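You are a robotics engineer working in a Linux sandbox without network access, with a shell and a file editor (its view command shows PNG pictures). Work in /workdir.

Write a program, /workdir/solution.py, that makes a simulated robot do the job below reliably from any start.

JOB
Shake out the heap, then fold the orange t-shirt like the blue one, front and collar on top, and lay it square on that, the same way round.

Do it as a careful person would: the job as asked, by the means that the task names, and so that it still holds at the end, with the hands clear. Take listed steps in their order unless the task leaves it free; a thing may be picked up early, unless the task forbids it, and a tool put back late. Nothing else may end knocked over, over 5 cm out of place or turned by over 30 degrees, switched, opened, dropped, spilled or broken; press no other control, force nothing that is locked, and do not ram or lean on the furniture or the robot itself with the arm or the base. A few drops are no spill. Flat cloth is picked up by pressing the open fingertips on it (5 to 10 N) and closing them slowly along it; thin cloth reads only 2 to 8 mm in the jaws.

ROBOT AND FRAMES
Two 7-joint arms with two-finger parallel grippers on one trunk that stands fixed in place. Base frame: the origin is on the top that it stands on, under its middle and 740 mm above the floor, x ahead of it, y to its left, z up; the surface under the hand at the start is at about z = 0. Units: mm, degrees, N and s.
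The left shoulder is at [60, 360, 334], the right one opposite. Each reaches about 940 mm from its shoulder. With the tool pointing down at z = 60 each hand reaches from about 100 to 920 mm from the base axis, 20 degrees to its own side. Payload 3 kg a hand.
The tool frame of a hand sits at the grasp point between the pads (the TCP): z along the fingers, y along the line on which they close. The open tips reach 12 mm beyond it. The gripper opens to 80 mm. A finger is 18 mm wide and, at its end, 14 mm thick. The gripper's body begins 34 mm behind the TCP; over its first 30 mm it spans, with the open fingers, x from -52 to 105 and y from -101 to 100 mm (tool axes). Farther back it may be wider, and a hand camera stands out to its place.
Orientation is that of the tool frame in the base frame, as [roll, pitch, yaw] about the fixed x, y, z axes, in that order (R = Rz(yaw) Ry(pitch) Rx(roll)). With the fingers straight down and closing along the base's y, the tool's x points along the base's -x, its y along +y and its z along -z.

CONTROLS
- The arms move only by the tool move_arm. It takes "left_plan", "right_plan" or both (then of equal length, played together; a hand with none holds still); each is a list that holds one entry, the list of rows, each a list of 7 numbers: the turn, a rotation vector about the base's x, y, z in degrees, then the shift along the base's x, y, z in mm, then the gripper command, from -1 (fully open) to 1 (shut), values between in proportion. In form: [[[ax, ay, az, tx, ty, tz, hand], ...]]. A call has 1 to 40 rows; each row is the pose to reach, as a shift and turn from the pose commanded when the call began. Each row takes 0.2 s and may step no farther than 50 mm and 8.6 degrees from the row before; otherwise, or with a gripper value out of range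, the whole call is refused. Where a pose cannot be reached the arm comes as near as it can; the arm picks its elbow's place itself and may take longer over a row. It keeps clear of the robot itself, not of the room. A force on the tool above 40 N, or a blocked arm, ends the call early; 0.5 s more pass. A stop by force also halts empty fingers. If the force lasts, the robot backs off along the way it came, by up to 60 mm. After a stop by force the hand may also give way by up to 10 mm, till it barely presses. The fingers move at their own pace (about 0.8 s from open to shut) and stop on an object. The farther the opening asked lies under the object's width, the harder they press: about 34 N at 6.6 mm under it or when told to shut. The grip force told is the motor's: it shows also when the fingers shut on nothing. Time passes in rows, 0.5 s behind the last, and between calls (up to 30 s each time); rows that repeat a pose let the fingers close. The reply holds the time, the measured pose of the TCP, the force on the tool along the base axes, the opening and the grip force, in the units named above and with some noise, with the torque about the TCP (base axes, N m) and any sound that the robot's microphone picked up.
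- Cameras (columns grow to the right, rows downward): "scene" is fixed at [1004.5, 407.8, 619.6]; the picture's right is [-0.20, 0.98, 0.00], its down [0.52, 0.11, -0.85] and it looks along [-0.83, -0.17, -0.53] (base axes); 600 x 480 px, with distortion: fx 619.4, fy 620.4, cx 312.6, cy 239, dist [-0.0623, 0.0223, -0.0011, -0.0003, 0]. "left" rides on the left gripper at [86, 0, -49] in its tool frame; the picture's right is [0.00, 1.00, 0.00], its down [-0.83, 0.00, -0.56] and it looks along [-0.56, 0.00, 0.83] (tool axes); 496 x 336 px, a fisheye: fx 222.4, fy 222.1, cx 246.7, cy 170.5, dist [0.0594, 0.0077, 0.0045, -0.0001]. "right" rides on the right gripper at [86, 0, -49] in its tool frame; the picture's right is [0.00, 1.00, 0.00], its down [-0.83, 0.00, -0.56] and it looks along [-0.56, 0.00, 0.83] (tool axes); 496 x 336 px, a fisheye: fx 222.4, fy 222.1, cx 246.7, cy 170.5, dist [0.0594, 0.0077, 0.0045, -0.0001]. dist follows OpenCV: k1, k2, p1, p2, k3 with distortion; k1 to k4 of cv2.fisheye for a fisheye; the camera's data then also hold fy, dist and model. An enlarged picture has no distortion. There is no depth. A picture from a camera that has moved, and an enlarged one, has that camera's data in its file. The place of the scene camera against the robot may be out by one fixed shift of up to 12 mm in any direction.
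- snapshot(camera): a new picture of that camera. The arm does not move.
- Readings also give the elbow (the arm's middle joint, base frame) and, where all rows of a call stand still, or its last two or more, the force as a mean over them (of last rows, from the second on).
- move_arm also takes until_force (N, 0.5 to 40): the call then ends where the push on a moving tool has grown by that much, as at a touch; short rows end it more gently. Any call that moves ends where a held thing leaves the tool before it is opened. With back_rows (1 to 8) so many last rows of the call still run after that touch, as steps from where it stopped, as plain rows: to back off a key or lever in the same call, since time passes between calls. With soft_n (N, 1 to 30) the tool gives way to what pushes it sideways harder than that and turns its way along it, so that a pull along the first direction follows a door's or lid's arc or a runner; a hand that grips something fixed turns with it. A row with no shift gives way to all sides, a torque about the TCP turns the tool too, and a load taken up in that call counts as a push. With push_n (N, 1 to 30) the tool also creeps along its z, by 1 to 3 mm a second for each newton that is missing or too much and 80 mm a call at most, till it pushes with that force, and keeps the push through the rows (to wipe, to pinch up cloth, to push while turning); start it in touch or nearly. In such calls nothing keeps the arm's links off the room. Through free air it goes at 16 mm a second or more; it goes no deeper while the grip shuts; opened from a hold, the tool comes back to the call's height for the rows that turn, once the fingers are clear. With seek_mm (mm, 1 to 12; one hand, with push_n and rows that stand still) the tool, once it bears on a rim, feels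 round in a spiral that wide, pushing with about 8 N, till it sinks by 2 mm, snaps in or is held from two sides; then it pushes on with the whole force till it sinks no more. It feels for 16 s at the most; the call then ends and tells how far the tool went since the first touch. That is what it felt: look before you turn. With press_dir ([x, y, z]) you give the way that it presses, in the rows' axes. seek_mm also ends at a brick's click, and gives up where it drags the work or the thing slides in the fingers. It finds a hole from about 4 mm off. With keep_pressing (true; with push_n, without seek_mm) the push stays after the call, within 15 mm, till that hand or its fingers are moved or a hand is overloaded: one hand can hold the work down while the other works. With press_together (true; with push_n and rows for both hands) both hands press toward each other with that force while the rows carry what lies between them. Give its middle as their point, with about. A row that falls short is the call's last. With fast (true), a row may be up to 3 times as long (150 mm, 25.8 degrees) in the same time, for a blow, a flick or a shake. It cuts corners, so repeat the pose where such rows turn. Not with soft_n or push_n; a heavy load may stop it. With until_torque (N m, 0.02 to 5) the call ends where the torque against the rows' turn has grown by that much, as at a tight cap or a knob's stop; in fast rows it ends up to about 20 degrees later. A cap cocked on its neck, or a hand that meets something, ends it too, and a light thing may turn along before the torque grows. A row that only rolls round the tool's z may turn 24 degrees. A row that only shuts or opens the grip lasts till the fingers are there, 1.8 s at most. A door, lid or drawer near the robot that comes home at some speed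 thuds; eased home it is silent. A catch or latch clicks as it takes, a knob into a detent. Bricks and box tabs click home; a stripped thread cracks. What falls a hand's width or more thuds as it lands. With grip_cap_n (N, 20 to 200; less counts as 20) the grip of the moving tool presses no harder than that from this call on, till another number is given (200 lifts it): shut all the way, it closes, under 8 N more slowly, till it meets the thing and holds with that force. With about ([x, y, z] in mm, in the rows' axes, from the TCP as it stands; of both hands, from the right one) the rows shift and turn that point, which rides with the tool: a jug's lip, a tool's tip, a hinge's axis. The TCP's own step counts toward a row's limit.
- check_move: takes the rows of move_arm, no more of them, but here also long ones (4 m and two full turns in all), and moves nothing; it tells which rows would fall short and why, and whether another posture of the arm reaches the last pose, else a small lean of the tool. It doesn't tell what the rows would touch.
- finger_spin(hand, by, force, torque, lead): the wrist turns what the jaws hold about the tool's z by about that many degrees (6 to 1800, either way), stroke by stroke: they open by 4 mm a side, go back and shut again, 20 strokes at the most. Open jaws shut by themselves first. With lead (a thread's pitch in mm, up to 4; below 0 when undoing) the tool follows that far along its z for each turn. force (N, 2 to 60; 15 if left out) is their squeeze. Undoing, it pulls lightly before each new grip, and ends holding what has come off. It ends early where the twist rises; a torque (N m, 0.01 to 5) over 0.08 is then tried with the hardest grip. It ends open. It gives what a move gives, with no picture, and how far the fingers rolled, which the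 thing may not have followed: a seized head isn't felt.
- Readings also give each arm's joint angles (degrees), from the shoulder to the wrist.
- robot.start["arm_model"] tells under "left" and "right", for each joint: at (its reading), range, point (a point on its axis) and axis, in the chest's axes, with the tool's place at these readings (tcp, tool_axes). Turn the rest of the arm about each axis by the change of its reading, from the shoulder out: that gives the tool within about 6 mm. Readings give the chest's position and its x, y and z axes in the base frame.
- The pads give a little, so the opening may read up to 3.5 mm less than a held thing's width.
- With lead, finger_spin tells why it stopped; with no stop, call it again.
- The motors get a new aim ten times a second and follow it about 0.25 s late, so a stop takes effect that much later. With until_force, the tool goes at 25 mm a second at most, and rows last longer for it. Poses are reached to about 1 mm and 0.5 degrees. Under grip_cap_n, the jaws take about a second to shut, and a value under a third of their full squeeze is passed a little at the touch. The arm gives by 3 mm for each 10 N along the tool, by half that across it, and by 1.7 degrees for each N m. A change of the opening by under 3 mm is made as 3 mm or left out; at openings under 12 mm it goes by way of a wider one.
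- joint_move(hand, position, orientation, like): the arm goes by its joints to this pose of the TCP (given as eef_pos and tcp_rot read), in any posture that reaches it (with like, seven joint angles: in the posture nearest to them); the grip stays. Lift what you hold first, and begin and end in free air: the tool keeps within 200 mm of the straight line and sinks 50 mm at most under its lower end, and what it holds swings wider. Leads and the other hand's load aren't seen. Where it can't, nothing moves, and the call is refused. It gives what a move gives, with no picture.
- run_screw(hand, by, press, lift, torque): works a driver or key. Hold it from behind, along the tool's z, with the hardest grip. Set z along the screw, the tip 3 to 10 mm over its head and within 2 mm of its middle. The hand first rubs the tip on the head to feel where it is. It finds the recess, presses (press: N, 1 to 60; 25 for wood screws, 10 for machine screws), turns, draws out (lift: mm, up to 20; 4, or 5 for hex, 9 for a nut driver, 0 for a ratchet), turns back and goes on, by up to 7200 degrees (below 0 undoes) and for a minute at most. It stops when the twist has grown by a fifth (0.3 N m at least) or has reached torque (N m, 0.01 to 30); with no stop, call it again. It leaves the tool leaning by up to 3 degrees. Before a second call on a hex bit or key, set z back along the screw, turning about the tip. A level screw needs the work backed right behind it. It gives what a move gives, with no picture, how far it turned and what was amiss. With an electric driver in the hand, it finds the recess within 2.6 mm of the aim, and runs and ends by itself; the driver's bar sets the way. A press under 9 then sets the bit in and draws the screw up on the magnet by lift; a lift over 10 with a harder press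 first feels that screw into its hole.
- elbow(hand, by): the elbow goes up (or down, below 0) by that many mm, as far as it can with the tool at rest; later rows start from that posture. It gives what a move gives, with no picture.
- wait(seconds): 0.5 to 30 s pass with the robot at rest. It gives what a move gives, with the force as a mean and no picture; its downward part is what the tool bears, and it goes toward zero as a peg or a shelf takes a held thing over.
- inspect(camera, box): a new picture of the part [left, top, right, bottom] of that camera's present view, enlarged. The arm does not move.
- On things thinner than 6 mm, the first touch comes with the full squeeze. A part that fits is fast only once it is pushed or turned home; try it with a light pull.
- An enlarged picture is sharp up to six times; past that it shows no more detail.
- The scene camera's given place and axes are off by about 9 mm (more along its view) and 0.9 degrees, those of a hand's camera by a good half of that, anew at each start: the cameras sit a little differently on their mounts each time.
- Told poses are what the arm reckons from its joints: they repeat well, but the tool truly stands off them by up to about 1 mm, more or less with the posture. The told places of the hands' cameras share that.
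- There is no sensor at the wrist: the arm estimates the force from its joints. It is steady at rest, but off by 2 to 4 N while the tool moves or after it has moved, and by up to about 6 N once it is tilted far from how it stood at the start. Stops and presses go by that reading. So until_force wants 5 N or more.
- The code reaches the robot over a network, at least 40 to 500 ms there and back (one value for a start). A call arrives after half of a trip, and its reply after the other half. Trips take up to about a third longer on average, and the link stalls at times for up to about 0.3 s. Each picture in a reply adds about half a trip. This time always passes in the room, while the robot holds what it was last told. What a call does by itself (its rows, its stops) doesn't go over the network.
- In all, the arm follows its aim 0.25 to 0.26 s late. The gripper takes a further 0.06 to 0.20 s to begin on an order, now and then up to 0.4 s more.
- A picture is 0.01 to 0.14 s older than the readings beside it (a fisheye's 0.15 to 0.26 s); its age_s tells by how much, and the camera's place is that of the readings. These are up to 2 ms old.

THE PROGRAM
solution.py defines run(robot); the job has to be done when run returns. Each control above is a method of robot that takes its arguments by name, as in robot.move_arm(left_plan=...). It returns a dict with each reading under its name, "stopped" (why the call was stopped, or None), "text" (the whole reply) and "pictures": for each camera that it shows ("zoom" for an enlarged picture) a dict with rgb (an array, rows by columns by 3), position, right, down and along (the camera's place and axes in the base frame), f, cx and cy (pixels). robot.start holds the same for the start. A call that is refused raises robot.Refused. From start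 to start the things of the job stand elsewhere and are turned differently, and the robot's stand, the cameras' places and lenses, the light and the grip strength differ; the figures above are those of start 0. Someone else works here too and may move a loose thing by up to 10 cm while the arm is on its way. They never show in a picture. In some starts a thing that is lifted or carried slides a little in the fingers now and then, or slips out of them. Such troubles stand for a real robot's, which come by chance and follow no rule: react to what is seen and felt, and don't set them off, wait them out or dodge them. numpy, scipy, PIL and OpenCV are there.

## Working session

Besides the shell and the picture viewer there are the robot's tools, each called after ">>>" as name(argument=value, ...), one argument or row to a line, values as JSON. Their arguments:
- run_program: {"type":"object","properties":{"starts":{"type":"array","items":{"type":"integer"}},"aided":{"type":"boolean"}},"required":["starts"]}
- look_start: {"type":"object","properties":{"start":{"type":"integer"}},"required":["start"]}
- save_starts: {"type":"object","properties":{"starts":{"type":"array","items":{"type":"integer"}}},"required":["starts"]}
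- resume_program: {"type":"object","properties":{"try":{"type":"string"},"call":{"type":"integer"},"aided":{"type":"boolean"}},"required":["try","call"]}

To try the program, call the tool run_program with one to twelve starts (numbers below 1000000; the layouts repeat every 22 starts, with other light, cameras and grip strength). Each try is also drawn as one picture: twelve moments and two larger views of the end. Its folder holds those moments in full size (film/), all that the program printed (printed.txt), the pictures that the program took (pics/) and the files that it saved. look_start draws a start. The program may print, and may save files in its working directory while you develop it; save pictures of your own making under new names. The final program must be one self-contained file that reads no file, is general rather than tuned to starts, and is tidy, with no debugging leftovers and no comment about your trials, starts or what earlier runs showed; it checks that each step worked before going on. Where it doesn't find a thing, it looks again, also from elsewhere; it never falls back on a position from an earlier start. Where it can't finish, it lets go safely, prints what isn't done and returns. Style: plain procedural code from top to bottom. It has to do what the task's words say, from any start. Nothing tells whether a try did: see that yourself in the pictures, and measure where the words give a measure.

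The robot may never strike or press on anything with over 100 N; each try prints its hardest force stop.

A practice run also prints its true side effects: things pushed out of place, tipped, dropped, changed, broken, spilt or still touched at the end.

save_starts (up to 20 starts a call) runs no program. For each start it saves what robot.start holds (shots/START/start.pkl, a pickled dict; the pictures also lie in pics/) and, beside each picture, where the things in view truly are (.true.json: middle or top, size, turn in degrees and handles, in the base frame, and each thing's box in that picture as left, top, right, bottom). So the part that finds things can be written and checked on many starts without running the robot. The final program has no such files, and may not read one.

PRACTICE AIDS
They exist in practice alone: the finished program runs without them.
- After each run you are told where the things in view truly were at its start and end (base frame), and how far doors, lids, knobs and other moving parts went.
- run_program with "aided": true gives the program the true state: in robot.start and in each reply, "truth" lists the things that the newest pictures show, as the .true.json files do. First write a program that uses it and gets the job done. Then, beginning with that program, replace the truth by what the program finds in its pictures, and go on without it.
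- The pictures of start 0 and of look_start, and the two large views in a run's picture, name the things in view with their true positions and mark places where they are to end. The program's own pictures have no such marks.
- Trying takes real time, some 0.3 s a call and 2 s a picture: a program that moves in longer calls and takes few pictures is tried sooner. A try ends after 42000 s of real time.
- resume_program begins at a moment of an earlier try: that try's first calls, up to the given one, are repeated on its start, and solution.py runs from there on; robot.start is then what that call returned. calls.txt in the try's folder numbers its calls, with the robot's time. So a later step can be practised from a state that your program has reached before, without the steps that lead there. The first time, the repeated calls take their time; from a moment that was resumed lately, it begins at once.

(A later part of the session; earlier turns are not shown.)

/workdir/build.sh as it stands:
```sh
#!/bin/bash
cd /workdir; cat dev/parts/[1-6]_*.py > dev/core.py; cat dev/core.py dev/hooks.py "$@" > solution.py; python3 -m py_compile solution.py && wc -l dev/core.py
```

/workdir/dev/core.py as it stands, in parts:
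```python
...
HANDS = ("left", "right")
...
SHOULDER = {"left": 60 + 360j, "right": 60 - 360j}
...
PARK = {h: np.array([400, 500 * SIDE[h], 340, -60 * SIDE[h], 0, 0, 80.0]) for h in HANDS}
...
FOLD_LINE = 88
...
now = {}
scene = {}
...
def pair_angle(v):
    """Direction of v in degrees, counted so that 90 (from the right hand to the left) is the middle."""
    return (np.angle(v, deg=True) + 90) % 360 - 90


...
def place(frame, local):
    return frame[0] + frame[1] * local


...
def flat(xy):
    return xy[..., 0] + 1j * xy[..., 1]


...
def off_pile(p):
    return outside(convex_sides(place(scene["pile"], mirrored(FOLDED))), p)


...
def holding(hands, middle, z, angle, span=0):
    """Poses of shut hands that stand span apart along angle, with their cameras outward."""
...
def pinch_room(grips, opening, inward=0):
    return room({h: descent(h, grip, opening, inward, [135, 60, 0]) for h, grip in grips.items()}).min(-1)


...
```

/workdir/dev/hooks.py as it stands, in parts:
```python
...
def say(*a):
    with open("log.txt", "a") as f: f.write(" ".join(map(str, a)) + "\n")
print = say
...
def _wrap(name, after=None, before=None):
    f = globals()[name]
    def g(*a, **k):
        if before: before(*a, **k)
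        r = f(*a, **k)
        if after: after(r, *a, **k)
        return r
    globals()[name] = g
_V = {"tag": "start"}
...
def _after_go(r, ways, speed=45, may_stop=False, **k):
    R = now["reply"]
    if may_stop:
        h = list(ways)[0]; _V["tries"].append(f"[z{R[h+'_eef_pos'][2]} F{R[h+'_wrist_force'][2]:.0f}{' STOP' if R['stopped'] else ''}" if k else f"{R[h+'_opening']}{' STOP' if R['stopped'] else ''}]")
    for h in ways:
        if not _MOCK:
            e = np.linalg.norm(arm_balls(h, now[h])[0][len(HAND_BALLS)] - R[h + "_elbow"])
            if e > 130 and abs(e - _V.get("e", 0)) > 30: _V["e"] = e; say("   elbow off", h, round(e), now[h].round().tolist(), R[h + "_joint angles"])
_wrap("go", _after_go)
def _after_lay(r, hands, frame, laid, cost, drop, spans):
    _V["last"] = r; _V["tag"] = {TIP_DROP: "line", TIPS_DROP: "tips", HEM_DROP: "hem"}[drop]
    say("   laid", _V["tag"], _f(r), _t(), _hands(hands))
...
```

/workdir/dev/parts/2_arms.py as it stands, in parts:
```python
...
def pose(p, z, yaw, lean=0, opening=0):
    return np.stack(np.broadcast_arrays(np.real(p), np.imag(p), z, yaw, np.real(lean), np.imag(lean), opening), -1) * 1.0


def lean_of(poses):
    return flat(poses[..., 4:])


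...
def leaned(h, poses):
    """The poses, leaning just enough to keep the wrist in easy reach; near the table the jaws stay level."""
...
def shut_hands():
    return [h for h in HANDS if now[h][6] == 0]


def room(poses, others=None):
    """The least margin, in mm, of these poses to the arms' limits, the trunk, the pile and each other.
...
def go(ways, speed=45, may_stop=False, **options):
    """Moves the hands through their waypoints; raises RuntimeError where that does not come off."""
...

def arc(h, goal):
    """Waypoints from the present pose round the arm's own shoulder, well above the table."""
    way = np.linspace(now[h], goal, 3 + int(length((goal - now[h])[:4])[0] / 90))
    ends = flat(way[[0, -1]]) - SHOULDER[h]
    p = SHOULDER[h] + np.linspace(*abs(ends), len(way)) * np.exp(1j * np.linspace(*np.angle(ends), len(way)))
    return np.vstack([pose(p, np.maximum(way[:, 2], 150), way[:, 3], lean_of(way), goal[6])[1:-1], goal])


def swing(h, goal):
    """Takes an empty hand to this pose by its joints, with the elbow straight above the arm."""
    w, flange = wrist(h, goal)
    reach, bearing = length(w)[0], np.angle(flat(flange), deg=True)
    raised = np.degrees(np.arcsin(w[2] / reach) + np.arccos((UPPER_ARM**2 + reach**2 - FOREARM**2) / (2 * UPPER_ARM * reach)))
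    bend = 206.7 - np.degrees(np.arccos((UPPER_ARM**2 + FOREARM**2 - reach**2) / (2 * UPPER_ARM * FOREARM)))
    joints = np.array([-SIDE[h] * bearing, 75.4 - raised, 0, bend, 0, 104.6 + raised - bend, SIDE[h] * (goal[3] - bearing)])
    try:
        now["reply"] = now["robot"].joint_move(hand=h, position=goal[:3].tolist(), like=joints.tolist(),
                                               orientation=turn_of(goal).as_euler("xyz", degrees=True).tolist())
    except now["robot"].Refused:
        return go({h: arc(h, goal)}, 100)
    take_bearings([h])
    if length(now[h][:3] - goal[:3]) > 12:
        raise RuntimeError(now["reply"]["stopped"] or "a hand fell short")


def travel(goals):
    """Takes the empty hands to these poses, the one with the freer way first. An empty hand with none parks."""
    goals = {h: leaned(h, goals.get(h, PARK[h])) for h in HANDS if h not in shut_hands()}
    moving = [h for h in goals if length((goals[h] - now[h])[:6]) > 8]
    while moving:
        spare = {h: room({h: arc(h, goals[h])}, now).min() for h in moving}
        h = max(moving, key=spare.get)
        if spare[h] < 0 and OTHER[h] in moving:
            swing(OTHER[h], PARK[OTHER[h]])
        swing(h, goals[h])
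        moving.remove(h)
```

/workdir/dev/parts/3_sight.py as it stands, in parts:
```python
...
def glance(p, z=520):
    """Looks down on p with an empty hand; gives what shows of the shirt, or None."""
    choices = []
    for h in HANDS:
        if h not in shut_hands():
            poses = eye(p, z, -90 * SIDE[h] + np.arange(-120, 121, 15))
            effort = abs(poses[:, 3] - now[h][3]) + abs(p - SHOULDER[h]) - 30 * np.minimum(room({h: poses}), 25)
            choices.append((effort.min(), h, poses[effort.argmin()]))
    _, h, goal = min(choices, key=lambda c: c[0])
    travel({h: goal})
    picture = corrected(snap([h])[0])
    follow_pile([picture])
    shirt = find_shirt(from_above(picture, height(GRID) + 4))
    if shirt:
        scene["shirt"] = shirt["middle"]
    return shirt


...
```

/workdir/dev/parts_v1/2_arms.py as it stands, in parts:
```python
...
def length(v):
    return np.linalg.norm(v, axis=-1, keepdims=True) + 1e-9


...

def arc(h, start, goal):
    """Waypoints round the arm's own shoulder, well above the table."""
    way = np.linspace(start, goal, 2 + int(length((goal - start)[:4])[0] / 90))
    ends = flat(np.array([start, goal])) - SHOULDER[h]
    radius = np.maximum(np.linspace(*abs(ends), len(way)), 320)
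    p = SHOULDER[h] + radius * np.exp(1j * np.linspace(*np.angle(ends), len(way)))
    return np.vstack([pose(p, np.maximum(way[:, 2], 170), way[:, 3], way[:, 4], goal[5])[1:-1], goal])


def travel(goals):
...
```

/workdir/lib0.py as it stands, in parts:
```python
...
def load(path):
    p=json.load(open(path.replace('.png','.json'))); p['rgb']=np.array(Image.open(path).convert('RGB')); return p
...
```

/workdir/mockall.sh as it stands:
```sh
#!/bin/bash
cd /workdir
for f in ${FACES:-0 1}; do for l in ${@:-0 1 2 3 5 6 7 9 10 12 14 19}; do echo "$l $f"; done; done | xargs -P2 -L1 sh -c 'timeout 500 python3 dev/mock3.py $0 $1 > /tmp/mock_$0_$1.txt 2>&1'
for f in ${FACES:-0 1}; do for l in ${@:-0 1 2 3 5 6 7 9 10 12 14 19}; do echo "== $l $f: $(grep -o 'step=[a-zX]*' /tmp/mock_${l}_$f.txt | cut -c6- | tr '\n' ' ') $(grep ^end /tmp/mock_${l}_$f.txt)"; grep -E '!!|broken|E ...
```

```bash
cd /workdir; cat dev/mock3.py dev/dry.py; cat sheet.py bystep.py pilemove.py
```

```text
# scripted cloth + IK check for the v2 program: mock3.py <layout> [variant]
import sys,os,pickle,numpy as np,cv2,shutil
from scipy.spatial.transform import Rotation as Rot
sys.path.insert(0,'/workdir/dev'); sys.path.insert(0,'/workdir'); import cal
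from dry import Dry
from lib0 import project
L=int(sys.argv[1]); VAR=int(sys.argv[2]) if len(sys.argv)>2 else 0
d=f'/tmp/mock/{L}_{VAR}'; shutil.rmtree(d,ignore_errors=True); os.makedirs(d); os.chdir(d); os.environ['MOCKDIR']=d; os.environ['LIMIT']='700'
G={}; exec(compile(open('/workdir/solution.py').read(),'solution.py','exec'),G)
SC=pickle.load(open('/workdir/dev/scenes.pkl','rb'))[L]
place,mirrored,flat,unit,local=G['place'],G['mirrored'],G['flat'],G['unit'],G['local']
C={'poly':SC['heap']+np.exp(1j*np.arange(14)*np.pi/7)*np.tile([105,80],7),'daisy':None,'tips':0,'hem':0,'line':0}
def dense(p): return np.concatenate([np.linspace(a,b,12) for a,b in zip(p,np.roll(p,-1))])
class M(Dry):
    def __init__(s,i): super().__init__(i,G['say']); s.sv=cal.survey(i)
    def move_arm(s,**k):
        r=super().move_arm(**k)
        for h in ('left','right'): s.r[h+'_opening']=r[h+'_opening']=max(r[h+'_opening'],5)
        return r
    def snapshot(s,camera):
        s.r['time']+=.4; s.n+=1
        for k,(h,p) in enumerate(s.sv):
            if h==camera: s.sv.pop(k); return {'pictures':{camera:p}}
        p=dict(s.start['pictures'][camera]); R=Rot.from_euler('xyz',s.r[camera+'_tcp_rot'],degrees=True)
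        p['position']=list(np.array(s.r[camera+'_eef_pos'])+R.apply([86,0,-49]));p['right']=R.apply([0,1,0]);p['down']=R.apply([-.828,0,-.561]);p['along']=R.apply([-.561,0,.828])
        q=G['corrected']({**p,'hand':camera})
        im=np.zeros_like(p['rgb']); im[:]=(130,90,55)
        def fill(poly,z,c):
            u,v,_=project(q,G['in_space'](poly,z)); cv2.fillPoly(im,[(np.c_[u,v]*16).astype('i4')],c,cv2.LINE_8,4)
        fill(dense(place(SC['pile'],mirrored(G['FOLDED']))),35,(55,75,95))
        P=dense(C['poly']); fill(P,G['height'](P)+4,(150,78,48))
        if C['daisy'] is not None: P=C['daisy']+43*np.exp(1j*np.arange(20)*np.pi/10); fill(P,G['height'](P)+4,(160,150,135))
        p['rgb']=im
        return {'pictures':{camera:p}}
def laid(fr,hands,frame,l,cost,drop,spans):
    now=G['now']; back=min(local(fr,np.mean([flat(now[h]) for h in hands])).real-50,-150); C['daisy']=None
    def cut(P): q=local(fr,dense(P)); return place(fr,np.maximum(q.real,back)+1j*q.imag)
    if drop==420:
        C['line']+=1; s=-130 if C['line']==1 else -8
        C['poly']=place(fr,np.array([s,s-50+45j,-290+50j,-290-50j,s-60-55j]))
    elif drop==290:
        C['tips']+=1
        if C['tips']==1:
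            holder=[f.frame.f_locals for f in __import__('inspect').stack() if f.function=='spread'][0]; free=G['OTHER'][holder['second']]; side=G['SIDE'][free]*(-1 if VAR else 1)
            S=mirrored(G['TOP']+G['SLEEVE']+[-372+143j]); f=(0,G['heading'](-36*side)); P=place(f,S); P=P-P.real.max()-1j*place(f,-145).imag
            C['poly']=cut(place(fr,P))
        else: C['poly']=cut(place(fr,mirrored([0,143j,-200+143j,-260+180j])))
    else:
        C['hem']+=1; C['fr']=fr
        C['poly']=cut(place(fr,mirrored(G['TOP']+[-75+185j,-160+185j,-170+146j,-372+143j])))
        if VAR and C['hem']==1: C['daisy']=place(fr,-140)
G['_wrap']('shake_and_lay',laid)
def sleeve(r,shirt,frame,s):
    q=local(C['fr'],C['poly']); lim=88+np.maximum(-q.real-150,0)*.25; C['poly']=place(C['fr'],q.real+1j*s*np.minimum(q.imag*s,lim))
G['_wrap']('fold_sleeve',sleeve)
def packet(fr): C['poly']=place(fr,mirrored([88,97+48j,82+84j,-96+82j,-96])); C['daisy']=place(fr,-48)
def lg(r,hands,toward,*a):
    if len(hands)==2: packet((G['scene']['shirt'],toward))
G['_wrap']('let_go',lg); G['_wrap']('carry',lambda *a: packet(G['scene']['pile']))
G['run'](M(L)); print(open('log.txt').read())
# dry run of solution.py (an experiment) with a robot that only follows; reports IK trouble
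import sys,os,pickle,json,numpy as np,shutil
from scipy.spatial.transform import Rotation as Rot
sys.path.insert(0,'/workdir/dev'); import kin
class Refused(Exception): pass
class Dry:
    Refused=Refused
    def __init__(s,i,say):
        s.start=pickle.load(open(f'/workdir/shots/{i}/start.pkl','rb')); s.say=say
        s.r=dict(s.start); s.r['pictures']={}; s.q={h:s.start[h+'_joint angles'] for h in ('left','right')}; s.n=0
    def gaps(s,Q,n,bad=''):
        g=gp=999
        for i in range(n):
            sp=[kin.spheres(h,Q[h][i] if h in Q else s.q[h]) for h in ('left','right')]
            if kin.gap(*sp)<g:
                D=np.linalg.norm(sp[0][:,None,:3]-sp[1][None,:,:3],axis=2)-sp[0][:,None,3]-sp[1][None,:,3]; a,b=np.unravel_index(D.argmin(),D.shape)
                info=f"row {i}/{n} {list(Q)} L{a}{sp[0][a,:3].round()} R{b}{sp[1][b,:3].round()} q3 {[int((Q[h][i] if h in Q else s.q[h])[2]) for h in ('left','right')]}"
            g=min(g,kin.gap(*sp)); gp=min(gp,kin.gap(sp[0],kin.POLE),kin.gap(sp[1],kin.POLE))
        if bad or g<5 or gp<10: s.say(f'!! call {s.n} gap {g:.0f} pole {gp:.0f}',bad,info)
    def move_arm(s,left_plan=None,right_plan=None,fast=False,**kw):
        n=None; Q={}; s.n+=1; bad=''
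        assert not(fast and 'push_n' in kw)
        for h,p in (('left',left_plan),('right',right_plan)):
            if p is None: continue
            json.dumps([p,fast,kw])
            a=np.array(p[0]); assert 1<=len(a)<=40 and a.shape[1]==7 and n in (None,len(a)); n=len(a)
            assert np.abs(a[:,6]).max()<=1,a[:,6]
            b=np.vstack([np.zeros(7),a]); k=3 if fast else 1
            assert np.linalg.norm(np.diff(b[:,3:6],axis=0),axis=1).max()<=50*k,'step'
            R=Rot.from_rotvec(b[:,:3],degrees=True)
            assert np.degrees((R[1:]*R[:-1].inv()).magnitude()).max()<=8.6*k,'turn'
            Q[h]=[]; R0=Rot.from_euler('xyz',s.r[h+'_tcp_rot'],degrees=True)
            for i in range(n):
                s.q[h],e,ea,mg=kin.ik(h,np.array(s.r[h+'_eef_pos'])+a[i,3:6],(R[i+1]*R0).as_matrix(),s.q[h],9); Q[h].append(s.q[h])
                if e>3 or ea>2: bad=f' REACH {h} row {i} {np.round(np.array(s.r[h+"_eef_pos"])+a[i,3:6])} e={e:.0f} {ea:.0f} q={np.round(s.q[h])}'
            s.r[h+'_eef_pos']=[round(float(v),1) for v in np.array(s.r[h+'_eef_pos'])+a[-1,3:6]]
            s.r[h+'_tcp_rot']=list((R[-1]*R0).as_euler('xyz',degrees=True))
            s.r[h+'_opening']=max(4,40*(1-a[-1,6])); s.r[h+'_joint angles']=list(s.q[h])
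        s.gaps(Q,n,bad)
        s.r['time']=round(s.r['time']+.2*n+.7,1); s.r['stopped']=None
        return dict(s.r)
    def joint_move(s,hand,position,orientation,like):
        json.dumps([position,orientation,like]); s.n+=1
        q,e,ea,mg=kin.ik(hand,np.array(position),Rot.from_euler('xyz',orientation,degrees=True).as_matrix(),like,30)
        s.gaps({hand:np.linspace(s.q[hand],q,10)},10,f' JM REACH {hand} {np.round(position)} {e:.0f} {ea:.0f} {np.round(q)}' if e>3 or ea>2 else '')
        s.q[hand]=q; s.r[hand+'_eef_pos']=[round(v,1) for v in position]; s.r[hand+'_tcp_rot']=orientation; s.r[hand+'_joint angles']=list(q)
        s.r['time']=round(s.r['time']+2.4,1); s.r['stopped']=None
        return dict(s.r)
    def wait(s,seconds): s.r['time']+=seconds+.3; return dict(s.r)
    def snapshot(s,camera): return {'pictures':{camera:s.start['pictures'][camera]}}
    def inspect(s,camera,box): return {'pictures':{'zoom':s.start['pictures'][camera]}}
if __name__=='__main__':
    d='/tmp/mock/dry'; shutil.rmtree(d,ignore_errors=True); os.makedirs(d); os.chdir(d); os.environ['MOCKDIR']=d
    G={}; exec(compile(open('/workdir/solution.py').read(),'solution.py','exec'),G)
    G['run'](Dry(int(sys.argv[1]) if len(sys.argv)>1 else 10,G['say']))
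    for l in open('log.txt'):
        if not l.startswith(('down','pinched')): print(l.rstrip()[:150])
# python3 sheet.py <try> [start ...] : one row per start of the v_ pictures
from lib0 import *
import glob,sys
t=sys.argv[1]; ds=sorted(glob.glob(f'runs/{t}_*'),key=lambda d:int(d.split('start')[1])%22)
if len(sys.argv)>2: ds=[d for d in ds if d.split('start')[1] in sys.argv[2:]]
rows=[[np.array(Image.open(f).convert('RGB')) for f in sorted(glob.glob(d+'/v_*.png'))] for d in ds]
S=400 if len(ds)==1 else 250 if len(ds)<5 else 160; n=4 if len(ds)==1 else 7 if len(ds)<5 else 12
ims=[]
for d,r in zip(ds,rows):
    r=[cv2.putText(cv2.resize(i,(S,S),interpolation=cv2.INTER_AREA),(d.split('start')[1]+' ' if k==0 else '')+f'L{k+1}',(3,14),0,.45,(255,255,0),1) for k,i in enumerate(r)]
    ims+=r+[np.zeros((S,S,3),'u1')]*(-len(r)%n)
grid(ims,n)
from lib0 import *
import glob,sys,re
t,steps=sys.argv[1],sys.argv[2].split(','); S=int(sys.argv[3]) if len(sys.argv)>3 else 250; ims=[]
for d in sorted(glob.glob(f'runs/{t}_*')):
    prev=None; broke=False
    for l in open(d+'/log.txt'):
        if 'broken' in l: broke=True
        m=re.match(r'L(\d+) .*step=(\w+)',l)
        if m:
            if m[2] in steps and not broke:
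                i=np.array(Image.open(f'{d}/v_{int(m[1]):02d}.png').convert('RGB'))
                ims.append(cv2.putText(cv2.resize(i,(S,S),interpolation=cv2.INTER_AREA),d.split('start')[1]+' L'+m[1]+' '+m[2],(3,14),0,.45,(255,255,0),1))
            broke=False
grid(ims[:42],1750//S)
import pickle,glob,sys,numpy as np
for d in sorted(glob.glob(f'runs/{sys.argv[1]}_*')):
    out=[];last=None
    for f in sorted(glob.glob(d+'/s_*.pkl')):
        s=pickle.load(open(f,'rb')); b=[t for t in s['truth'] or [] if 'blue' in t['name']]
        k=f[-6:-4].lstrip('0')+str(s['scene'].get('step'))[:4]+('!' if s['scene']['hitches'] else '')
        if b:
            p=np.r_[b[0]['centre'][:2],b[0]['yaw']]
            if last is not None and np.abs(p-last).max()>1: k+=f"[{np.hypot(*(p-last)[:2]):.0f}mm {(p-last)[2]:.0f}d]"
            last=p
        else: k+='?'
        out.append(k)
    print(d[-8:],' '.join(out))
```

```bash
cd /workdir; python3 - <<'EOF'
import re
p='dev/parts/2_arms.py'; s=open(p).read()
a=s.index('def arc(h, goal):'); b=s.index('def swing(h, goal):')
s=s[:a]+'''def arc(h, start, goal):
    """Waypoints that lead round the arm's own shoulder, well above the table."""
    way = np.linspace(start, goal, 4 + int(length((goal - start)[:4])[0] / 60))
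    ends = flat(way[[0, -1]]) - SHOULDER[h]
    p = SHOULDER[h] + np.linspace(*abs(ends), len(way)) * np.exp(1j * np.linspace(*np.angle(ends), len(way)))
    return np.vstack([pose(p, np.maximum(way[:, 2], 150), way[:, 3], lean_of(way), goal[6])[1:-1], goal])


'''+s[b:]
s=s.replace("go({h: arc(h, goal)}, 100)","go({h: arc(h, now[h], goal)}, 100)")
a=s.index('def travel(goals):')
s=s[:a]+'''def travel(goals):
    """Takes the empty hands to these poses, in an order that keeps them apart. An empty hand with none parks."""
    def merit(order):
        places, least = dict(now), 25
        for h, goal in order:
            least = min(least, room({h: arc(h, places[h], goal)}, places).min())
            places[h] = goal
        return least - 3 * len(order)

    moves = [(h, leaned(h, goals.get(h, PARK[h]))) for h in HANDS if h not in shut_hands()]
    moves = [(h, goal) for h, goal in moves if length((goal - now[h])[:6]) > 8]
    orders = [moves, moves[::-1]]
    orders += [[(h, PARK[h]) for h, _ in order[-count:]] + order for order in orders for count in (1, 2)]
    for h, goal in max(orders, key=merit):
        swing(h, goal)

'''
open(p,'w').write(s)
EOF
./build.sh; FACES=0 ./mockall.sh 0 3 7 10; cat /tmp/mock_10_0.txt | cut -c1-200 | head -60
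```

```text
1154 dev/core.py
== 0 0: start line line line tips tips hem sleeve folded  end t=206 c=115 real=9
== 3 0: start line line line tips tips hem sleeve folded  end t=212 c=118 real=9
!! call 48 gap -5 pole 45  row 4/10 ['left'] L7[196.  24. 374.] R10[197. -65. 336.] q3 [7, 27]
!! call 96 gap -18 pole 79  row 6/7 ['right'] L20[164.  46. 228.] R20[186. -66. 231.] q3 [-4, -4]
!! call 97 gap -21 pole 79  row 5/7 ['right'] L20[164.  46. 228.] R20[172. -65. 230.] q3 [-4, -8]
== 7 0: start start line line line tips tips hem sleeve folded  end t=209 c=118 real=9
!! call 95 gap -10 pole 104  row 6/7 ['right'] L20[191.  50. 227.] R20[213. -70. 230.] q3 [-2, 2]
!! call 96 gap -13 pole 104  row 5/7 ['right'] L20[191.  50. 227.] R20[200. -68. 229.] q3 [-2, -4]
== 10 0: start start start start start start start start start start start start start start start start start start line line line tips tips hem sleeveX sleeveX line tips tips hem sleeveX sleeveX line tips tips hem sleeveX sleeveX line tips tips hem sleeveX sleeveX line tips tips  end t=657 c=404 real=26
step broken off: a sleeve is out of reach
Not done: the orange t-shirt does not lie neatly folded on the blue one.
survey t=18 c=15 (364.5519437733363+433.127059081924j) ('(581,296)@-96', 40, [728.0, 545.0, 70.0, 710.0], [[2.3, 2.5, 1.3, 0.1, 0.9, 0.0], [-1.2, 2.9, -2.3, -0.2, 0.1, -0.3]])
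   pile (581,296)@-96 []
L1 t=24 c=19 real=4 step=start mid (353,427) area 23 print 0 whole False held []
L2 t=28 c=22 real=5 step=start mid (333,423) area 16 print 0 whole False held []
L3 t=31 c=25 real=5 step=start None
survey t=50 c=40 (363.6840744570838+410.0241296104792j) ('(583,291)@-97', 50, [513.0, 39.0, 392.0, 665.0], [[0.0, -0.7, -1.7, 0.2, 0.8, 1.8], [0.7, 1.3, -0.7, -0.2, 0.1, 0.3]])
   pile (583,291)@-97 []
L4 t=56 c=44 real=6 step=start mid (346,406) area 16 print 0 whole False held []
L5 t=60 c=47 real=6 step=start mid (322,406) area 10 print 0 whole False held []
L6 t=64 c=50 real=7 step=start None
survey t=82 c=65 (353.817521944632+400.5705604321405j) ('(575,293)@-94', 46, [491.0, 23.0, 397.0, 672.0], [[-0.0, 0.0, 0.0, 0.0, 0.0, 0.0], [0.0, 0.0, 0.0, 0.0, 0.0, 0.0]])
   pile (575,293)@-94 []
L7 t=89 c=69 real=8 step=start mid (333,401) area 11 print 0 whole False held []
L8 t=92 c=72 real=8 step=start None
L9 t=96 c=75 real=8 step=start None
survey t=115 c=90 (359.4123166154896+408.57130672125555j) ('(581,296)@-96', 54, [500.0, 26.0, 396.0, 674.0], [[-3.4, -0.1, -11.9, 0.2, -0.1, 0.7], [-0.5, -1.8, -7.9, 0.3, -0.2, 0.8]])
   pile (581,296)@-96 []
L10 t=121 c=94 real=10 step=start mid (348,404) area 16 print 0 whole False held []
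L11 t=125 c=97 real=10 step=start mid (327,404) area 11 print 0 whole False held []
L12 t=128 c=100 real=10 step=start None
survey t=147 c=115 (362.7075739165654+396.69501822600245j) ('(578,296)@-96', 39, [460.0, 1.0, 402.0, 691.0], [[-3.7, -0.7, -5.2, 0.5, -0.2, 0.9], [0.0, 0.9, -0.2, -0.2, 0.0, 0.1]])
L13 t=154 c=119 real=12 step=start mid (347,396) area 12 print 0 whole False held []
L14 t=157 c=122 real=12 step=start mid (323,397) area 8 print 0 whole False held []
L15 t=161 c=125 real=12 step=start None
survey t=180 c=140 (360.0281666097644+403.22891771935815j) ('(575,287)@-95', 54, [505.0, 36.0, 393.0, 661.0], [[0.0, 0.0, 0.0, 0.0, 0.0, 0.0], [0.0, 0.0, 0.0, 0.0, 0.0, 0.0]])
   pile (575,287)@-95 []
L16 t=186 c=144 real=13 step=start mid (359,404) area 18 print 0 whole False held []
L17 t=190 c=147 real=13 step=start mid (360,405) area 18 print 0 whole False held []
   pile (579,302)@-96 []
L18 t=193 c=150 real=14 step=start mid (360,405) area 18 print 0 whole False held []
   pinch t=202 c=154 l[358, 400, 14, -90, 0, 0] op 5 [z15.4 F0 5]
   laid line (250,-121)@-105 t=211 c=157 l[320, 140, 150, -105, 0, 0] op 5
L19 t=213 c=160 real=14 step=line mid (306,95) area 14 print 0 whole True held ['left']
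L20 t=220 c=164 real=14 step=line mid (306,95) area 14 print 0 whole True held []
   pinch t=228 c=168 r[291, 27, 14, 90, 0, 0] op 5 [z15.4 F0 5]
   laid line (250,121)@105 t=236 c=171 r[320, -140, 150, 105, 0, 0] op 5
   pile (571,289)@-96 []
L21 t=239 c=174 real=15 step=line mid (294,-35) area 26 print 0 whole True held ['right']
   pinch t=247 c=178 l[258, 90, 14, -90, 0, 0] op 5 [z15.4 F0 5]
   laid tips (480,15)@0 t=255 c=181 l[290, 145, 100, -90, 0, 0] op 5 r[290, -115, 100, 90, 0, 0] op 5
L22 t=259 c=185 real=15 step=tips mid (340,-0) area 72 print 0 whole False held ['left']
   fit 70 0.62 (466,6)@9
   fit 79 0.48 (466,-167)@-20
   fit 78 1.00 (431,99)@35
   pinch t=268 c=189 r[456, -119, 14, 120, 0, 0] op 5 [z15.4 F0 5]
   laid tips (480,15)@0 t=275 c=192 l[290, 145, 100, -90, 0, 0] op 5 r[290, -115, 100, 90, 0, 0] op 5
   pile (576,291)@-94 []
L23 t=282 c=197 real=16 step=tips mid (358,15) area 71 print 0 whole True held []
   fit 70 1.00 (482,15)@-0
   pinch t=298 c=204 l[443, 137, 14, -90, 0, 0] op 5 r[442, -110, 14, 90, 0, 0] op 5 [z15.4 F0 5] [z15.4 F0 5]
   laid hem (630,-30)@0 t=306 c=207 l[290, 98, 22, -90, 0, 0] op 5 r[290, -158, 22, 90, 0, 0] op 5
L24 t=313 c=212 real=17 step=hem mid (442,-30) area 113 print 0 whole True held []
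   fit 87 1.00 (632,-30)@-0
   top (2,-0)@-0 True [[182, 187, 187], [182, 187, 187]]
step broken off: a sleeve is out of reach
   recover t=313 c=212 l[400, 500, 340, -60, 0, 0] op 34.0 r[490, 31, 462, 90, 0, 22] op 34.0 ['[z15.4 F0', '5]', '[z15.4 F0', '5]']
L25 t=317 c=216 real=17 step=sleeveX mid (442,-30) area 113 print 0 whole True held []
   fit 87 1.00 (632,-30)@0
   top (2,0)@0 True [[182, 187, 187], [182, 189, 187]]
step broken off: a sleeve is out of reach
```

```bash
cd /workdir; cat > /tmp/t.py <<'EOF'
import pickle,numpy as np
G={}; exec(open('/workdir/dev/core.py').read(),G); globals().update(G)
for k in ('01','02','03'):
    s=pickle.load(open(f'/tmp/mock/10_0/s_{k}.pkl','rb')); print({h:s['now'][h].round().tolist() for h in HANDS}, np.round(s['pic']['position']), np.round(s['pic']['along'],2))
s=pickle.load(open(f'/tmp/mock/10_0/s_24.pkl','rb')); scene.update(s['scene']); now.update(s['now'])
frame=(632-30j,1+0j)
for side in (1,-1):
    inward=-1j*side; slack=187-32-88
    start = place(frame, -100 + 1j * side * (FOLD_LINE + slack)); goal = place(frame, -104 + 1j * side * (FOLD_LINE + 34 - slack))
    sweep = np.linspace(0, np.pi, 7)[1:]; p = start + (goal - start) * (1 - np.cos(sweep)) / 2; z = np.interp(sweep, [0, np.pi], [18, 30]) + 60 * np.sin(sweep)
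    for h in HANDS:
        for angle in pair_angle(inward * np.array([1j, -1j])):
            grips, way = holding([h], start, 0, angle), holding([h], p, z, angle)
            print(side,h,round(angle),start,off_pile(start).round(),pinch_room(grips, 28, inward).round(), room(way).round(), grips[h].round())
EOF
python3 /tmp/t.py
```

```text
{'left': [305.0, 417.0, 462.0, -165.0, 5.0, -4.0, 80.0], 'right': [400.0, -500.0, 340.0, 60.0, -0.0, 0.0, 80.0]} [390. 433. 506.] [-0.6  -0.11 -0.79]
{'left': [294.0, 411.0, 502.0, -165.0, 9.0, -4.0, 80.0], 'right': [400.0, -500.0, 340.0, 60.0, -0.0, 0.0, 80.0]} [382. 428. 540.] [-0.66 -0.11 -0.75]
{'left': [274.0, 408.0, 542.0, -165.0, 15.0, -3.0, 80.0], 'right': [400.0, -500.0, 340.0, 60.0, -0.0, 0.0, 80.0]} [365. 425. 571.] [-0.73 -0.12 -0.67]
1 left 0 (532+125j) 75.0 -23.0 [141. 147. 154. 160. 165. 167.] [ 532.  125.   22. -180.    0.    0.    0.]
1 left 180 (532+125j) 75.0 -23.0 [213. 213. 213. 213. 213. 213.] [532. 125.  22.   0.  -0.   0.   0.]
1 right 0 (532+125j) 75.0 -23.0 [194. 197. 202. 207. 210. 212.] [532. 125.  22.   0.  -0.   0.   0.]
1 right 180 (532+125j) 75.0 -23.0 [196. 193. 188. 183. 180. 178.] [532. 125.  22. 180.   0.   0.   0.]
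-1 left 180 (532-185j) 384.0 106.0 [148. 181. 191. 195. 198. 199.] [ 532. -185.   22.    0.   -0.    0.    0.]
-1 left 0 (532-185j) 384.0 106.0 [148. 181. 194. 195. 192. 191.] [ 532. -185.   22. -180.    0.    0.    0.]
-1 right 180 (532-185j) 384.0 117.0 [123. 129. 137. 144. 149. 151.] [ 532. -185.   22.  180.    0.    0.    0.]
-1 right 0 (532-185j) 384.0 213.0 [213. 213. 213. 213. 213. 213.] [ 532. -185.   22.    0.   -0.    0.    0.]
```

```bash
cd /workdir; python3 - <<'EOF'
p='dev/parts/3_sight.py'; s=open(p).read()
s=s.replace("""            effort = abs(poses[:, 3] - now[h][3]) + abs(p - SHOULDER[h]) - 30 * np.minimum(room({h: poses}), 25)
""","""            effort = abs(poses[:, 3] - now[h][3]) + abs(p - SHOULDER[h]) - 30 * np.minimum(room({h: poses}), 25)
            effort += 40 * abs(lean_of(leaned(h, poses)) - lean_of(poses))
""")
open(p,'w').write(s)
EOF
./build.sh; ./mockall.sh
```

```text
1155 dev/core.py
== 0 0: start line line line tips tips hem sleeve folded  end t=206 c=115 real=9
== 1 0: start line line line tips tips hem sleeve folded carried  end t=228 c=124 real=9
== 2 0: start line line line tips tips hem sleeve folded carried  end t=226 c=124 real=9
!! call 89 gap 4 pole 232  row 3/10 ['right'] L10[602.  85. 391.] R4[547.  21. 430.] q3 [4, 2]
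== 3 0: start line line line tips tips hem sleeve folded  end t=212 c=118 real=9
!! call 48 gap -5 pole 45  row 4/10 ['left'] L7[196.  24. 374.] R10[197. -65. 336.] q3 [7, 27]
!! call 96 gap -18 pole 79  row 6/7 ['right'] L20[164.  46. 228.] R20[186. -66. 231.] q3 [-4, -4]
!! call 97 gap -21 pole 79  row 5/7 ['right'] L20[164.  46. 228.] R20[172. -65. 230.] q3 [-4, -8]
== 5 0: start line line line tips tips hem sleeve folded  end t=206 c=115 real=9
== 6 0: start line line line tips tips hem sleeve folded  end t=206 c=115 real=9
== 7 0: start line line line tips tips hem sleeve folded  end t=205 c=115 real=9
!! call 93 gap -10 pole 104  row 6/7 ['right'] L20[191.  50. 227.] R20[213. -70. 230.] q3 [-2, 2]
!! call 94 gap -13 pole 104  row 5/7 ['right'] L20[191.  50. 227.] R20[200. -68. 229.] q3 [-2, -4]
== 9 0: start line line line tips tips hem sleeve folded  end t=207 c=116 real=9
!! call 94 gap -14 pole 96  row 6/7 ['right'] L20[182.  48. 228.] R20[205. -68. 230.] q3 [-2, 1]
!! call 95 gap -16 pole 96  row 5/7 ['right'] L20[182.  48. 228.] R20[192. -67. 230.] q3 [-2, -4]
== 10 0: start line line line tips tips hem sleeve folded carried  end t=228 c=125 real=10
!! call 89 gap 4 pole 232  row 3/10 ['right'] L10[602.  99. 391.] R4[547.  37. 430.] q3 [4, 2]
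== 12 0: start line line line tips tips hem sleeve folded  end t=210 c=117 real=9
!! call 95 gap -5 pole 102  row 6/7 ['right'] L20[183.  77. 230.] R20[199. -49. 226.] q3 [-14, 6]
!! call 96 gap -10 pole 99  row 6/7 ['right'] L20[183.  77. 230.] R20[187. -45. 227.] q3 [-14, -1]
== 14 0: start line line line tips tips hem sleeve folded  end t=206 c=115 real=9
== 19 0: start line line line tips tips hem sleeve folded  end t=206 c=115 real=9
== 0 1: start line line line tips tips line tips tips hem line tips tips hem sleeve folded  end t=318 c=175 real=13
== 1 1: start line line line tips tips line tips tips hem line tips tips hem sleeve folded carried  end t=341 c=184 real=12
== 2 1: start line line line tips tips line tips tips hem line tips tips hem sleeve folded carried  end t=339 c=184 real=12
!! call 142 gap 4 pole 232  row 3/10 ['right'] L10[602.  85. 391.] R4[547.  21. 430.] q3 [4, 2]
== 3 1: start line line line tips tips line tips tips hem line tips tips hem sleeve folded  end t=328 c=180 real=12
!! call 48 gap -5 pole 45  row 4/10 ['left'] L7[196.  24. 374.] R10[197. -65. 336.] q3 [7, 27]
!! call 73 gap -2 pole 64  row 5/10 ['left'] L7[201.  12. 409.] R10[217. -76. 364.] q3 [7, 17]
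!! call 110 gap -2 pole 64  row 5/10 ['left'] L7[201.  12. 409.] R10[217. -76. 364.] q3 [7, 23]
!! call 151 gap -19 pole 73  row 6/7 ['right'] L20[158.  45. 228.] R20[180. -65. 231.] q3 [-5, -5]
== 5 1: start line line line tips tips line tips tips hem line tips tips hem sleeve folded  end t=320 c=176 real=12
== 6 1: start line line line tips tips line tips tips hem line tips tips hem sleeve folded  end t=320 c=176 real=12
== 7 1: start line line line tips tips line tips tips hem line tips tips hem sleeve folded  end t=321 c=177 real=12
!! call 148 gap -10 pole 104  row 6/7 ['right'] L20[191.  50. 227.] R20[213. -70. 230.] q3 [-2, 2]
!! call 149 gap -13 pole 104  row 5/7 ['right'] L20[191.  50. 227.] R20[200. -68. 229.] q3 [-2, -4]
== 9 1: start line line line tips tips line tips tips hem line tips tips hem sleeve folded  end t=321 c=177 real=12
!! call 148 gap -14 pole 96  row 6/7 ['right'] L20[182.  48. 228.] R20[205. -68. 230.] q3 [-2, 1]
!! call 149 gap -16 pole 96  row 5/7 ['right'] L20[182.  48. 228.] R20[192. -67. 230.] q3 [-2, -4]
== 10 1: start line line line tips tips line tips tips hem line tips tips hem sleeve folded carried  end t=344 c=186 real=13
!! call 143 gap 4 pole 232  row 3/10 ['right'] L10[602.  99. 391.] R4[547.  37. 430.] q3 [4, 2]
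== 12 1: start line line line tips tips line tips tips hem line tips tips hem sleeve folded  end t=324 c=178 real=12
!! call 149 gap -5 pole 102  row 6/7 ['right'] L20[183.  77. 230.] R20[199. -49. 226.] q3 [-14, 6]
!! call 150 gap -10 pole 99  row 6/7 ['right'] L20[183.  77. 230.] R20[187. -45. 227.] q3 [-14, -1]
== 14 1: start line line line tips tips line tips tips hem line tips tips hem sleeve folded  end t=320 c=176 real=12
== 19 1: start line line line tips tips line tips tips hem line tips tips hem sleeve folded  end t=320 c=176 real=12
```

```bash
cd /workdir; cat dev/kin.py | head -70; grep -B6 -A3 '!! call 96' /tmp/mock_3_0.txt | cut -c1-220
```

```text
import numpy as np, pickle
from scipy.spatial.transform import Rotation as Rot
AM=pickle.load(open('/workdir/shots/0/start.pkl','rb'))['arm_model']
def rodr(a,t):
    K=np.array([[0,-a[2],a[1]],[a[2],0,-a[0]],[-a[1],a[0],0]]); return np.eye(3)+np.sin(t)*K+(1-np.cos(t))*K@K
def fk(h,q):
    m=AM[h]; R=np.eye(3); p=np.array([0,0,334.]); P=[];A=[]
    for j in range(7):
        a=np.array(m['axis'][j]);a=a/np.linalg.norm(a); c=np.array(m['point'][j])
        P.append(R@c+p);A.append(R@a)
        r=rodr(a,np.radians(q[j]-m['at'][j])); p=p+R@(c-r@c); R=R@r
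    return R@np.array(m['tcp'])+p, R@np.array(m['tool_axes']).T, np.array(P), np.array(A)
def ik(h,x,R,q,it=30):
    q=np.array(q,float); rg=np.array(AM[h]['range']); mid=rg.mean(1); half=(rg[:,1]-rg[:,0])/2
    for k in range(it):
        t,M,P,A=fk(h,q)
        e=np.r_[(x-t)/300,Rot.from_matrix(R@M.T).as_rotvec()]
        J=np.vstack([np.cross(A,t-P).T/300,A.T])
        s=(q-mid)/half
        w=np.where(np.abs(s)>.995,.02,1)
        Jw=J*w; Ji=Jw.T@np.linalg.inv(Jw@Jw.T+1e-4*np.eye(6))
        g=-.15*s**5*3; g[6]=0; g[2]-=.05*s[2]
        g=g*(k<it-4)
        d=w*(Ji@e)+(np.eye(7)-np.linalg.pinv(J,1e-2)@J)@g
        d=d/max(1,np.abs(d).max()/.3)
        q=np.clip(q+np.degrees(d),rg[:,0],rg[:,1])
    t,M,P,A=fk(h,q)
    return q,np.linalg.norm(x-t),np.degrees(Rot.from_matrix(R@M.T).magnitude()),np.min(np.minimum(q-rg[:,0],rg[:,1]-q))
HB=np.array([[0,y,z,r] for y in (-70,-35,0,35,70) for z,r in((-68,36),)]+[[86,0,-52,27],[50,0,-70,20],[0,0,-120,50],[0,0,-165,52],[0,0,-207,58],[0,0,-245,52],[0,0,-15,12],[0,30,-15,20],[0,-30,-15,20]],float)
def spheres(h,q):
    t,M,P,A=fk(h,q)
    s=[np.c_[t+HB[:,:3]@M.T,HB[:,3]]]
    for a,b,r in((P[3],P[4],66),(P[1],P[2],68)):
        s.append(np.c_[a+(b-a)*np.linspace(0,1,7)[:,None],np.full(7,r)])
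    s.append([[*P[0][:2],z,78] for z in (60,150,240)])
    return np.vstack(s)
def gap(a,b): return (np.linalg.norm(a[:,None,:3]-b[None,:,:3],axis=2)-a[:,None,3]-b[None,:,3]).min()
POLE=np.array([[0,0,z,55 if z<130 else 25] for z in range(30,900,30)],float)
   pinch t=158 c=88 r[182, 140, 14, 180, 0, 0] op 5 [z15.4 F0 5]
   release t=159 c=89 r[178, 40, 30, 180, 0, 0] op 5
   pinch t=171 c=95 l[182, -172, 14, -180, 0, 0] op 5 [z15.4 F0 5]
   release t=173 c=96 l[178, -68, 30, -180, 0, 0] op 5
L8 t=180 c=101 real=9 step=sleeve mid (165,-15) area 39 print 0 whole True held []
   widths [[92, 89, 92], [92, 92, 89]] (282,-15)@-0
!! call 96 gap -18 pole 79  row 6/7 ['right'] L20[164.  46. 228.] R20[186. -66. 231.] q3 [-4, -4]
!! call 97 gap -21 pole 79  row 5/7 ['right'] L20[164.  46. 228.] R20[172. -65. 230.] q3 [-4, -8]
   pinch t=196 c=108 l[238, 57, 16, -90, 0, 10] op 5 r[238, -87, 16, 90, 0, -10] op 5 [z16.9 F0 5] [z16.9 F0 5]
   pile (393,16)@-119 []
```

```bash
cd /workdir; python3 - <<'EOF'
p='dev/hooks.py'; s=open(p).read()
s=s.replace('''R[h + "_joint angles"])
_wrap("go"''','''R[h + "_joint angles"])
            q5 = R[h + "_joint angles"][4]
            if abs(q5) > 50 and abs(q5 - _V.get("q5" + h, 0)) > 25: _V["q5" + h] = q5; say("   wrist off", h, now[h].round().tolist(), R[h + "_joint angles"])
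_wrap("go"''')
open(p,'w').write(s)
EOF
./build.sh; FACES=0 ./mockall.sh 0
```

```text
1155 dev/core.py
== 0 0: start line line line tips tips hem sleeve folded  end t=206 c=115 real=9
```

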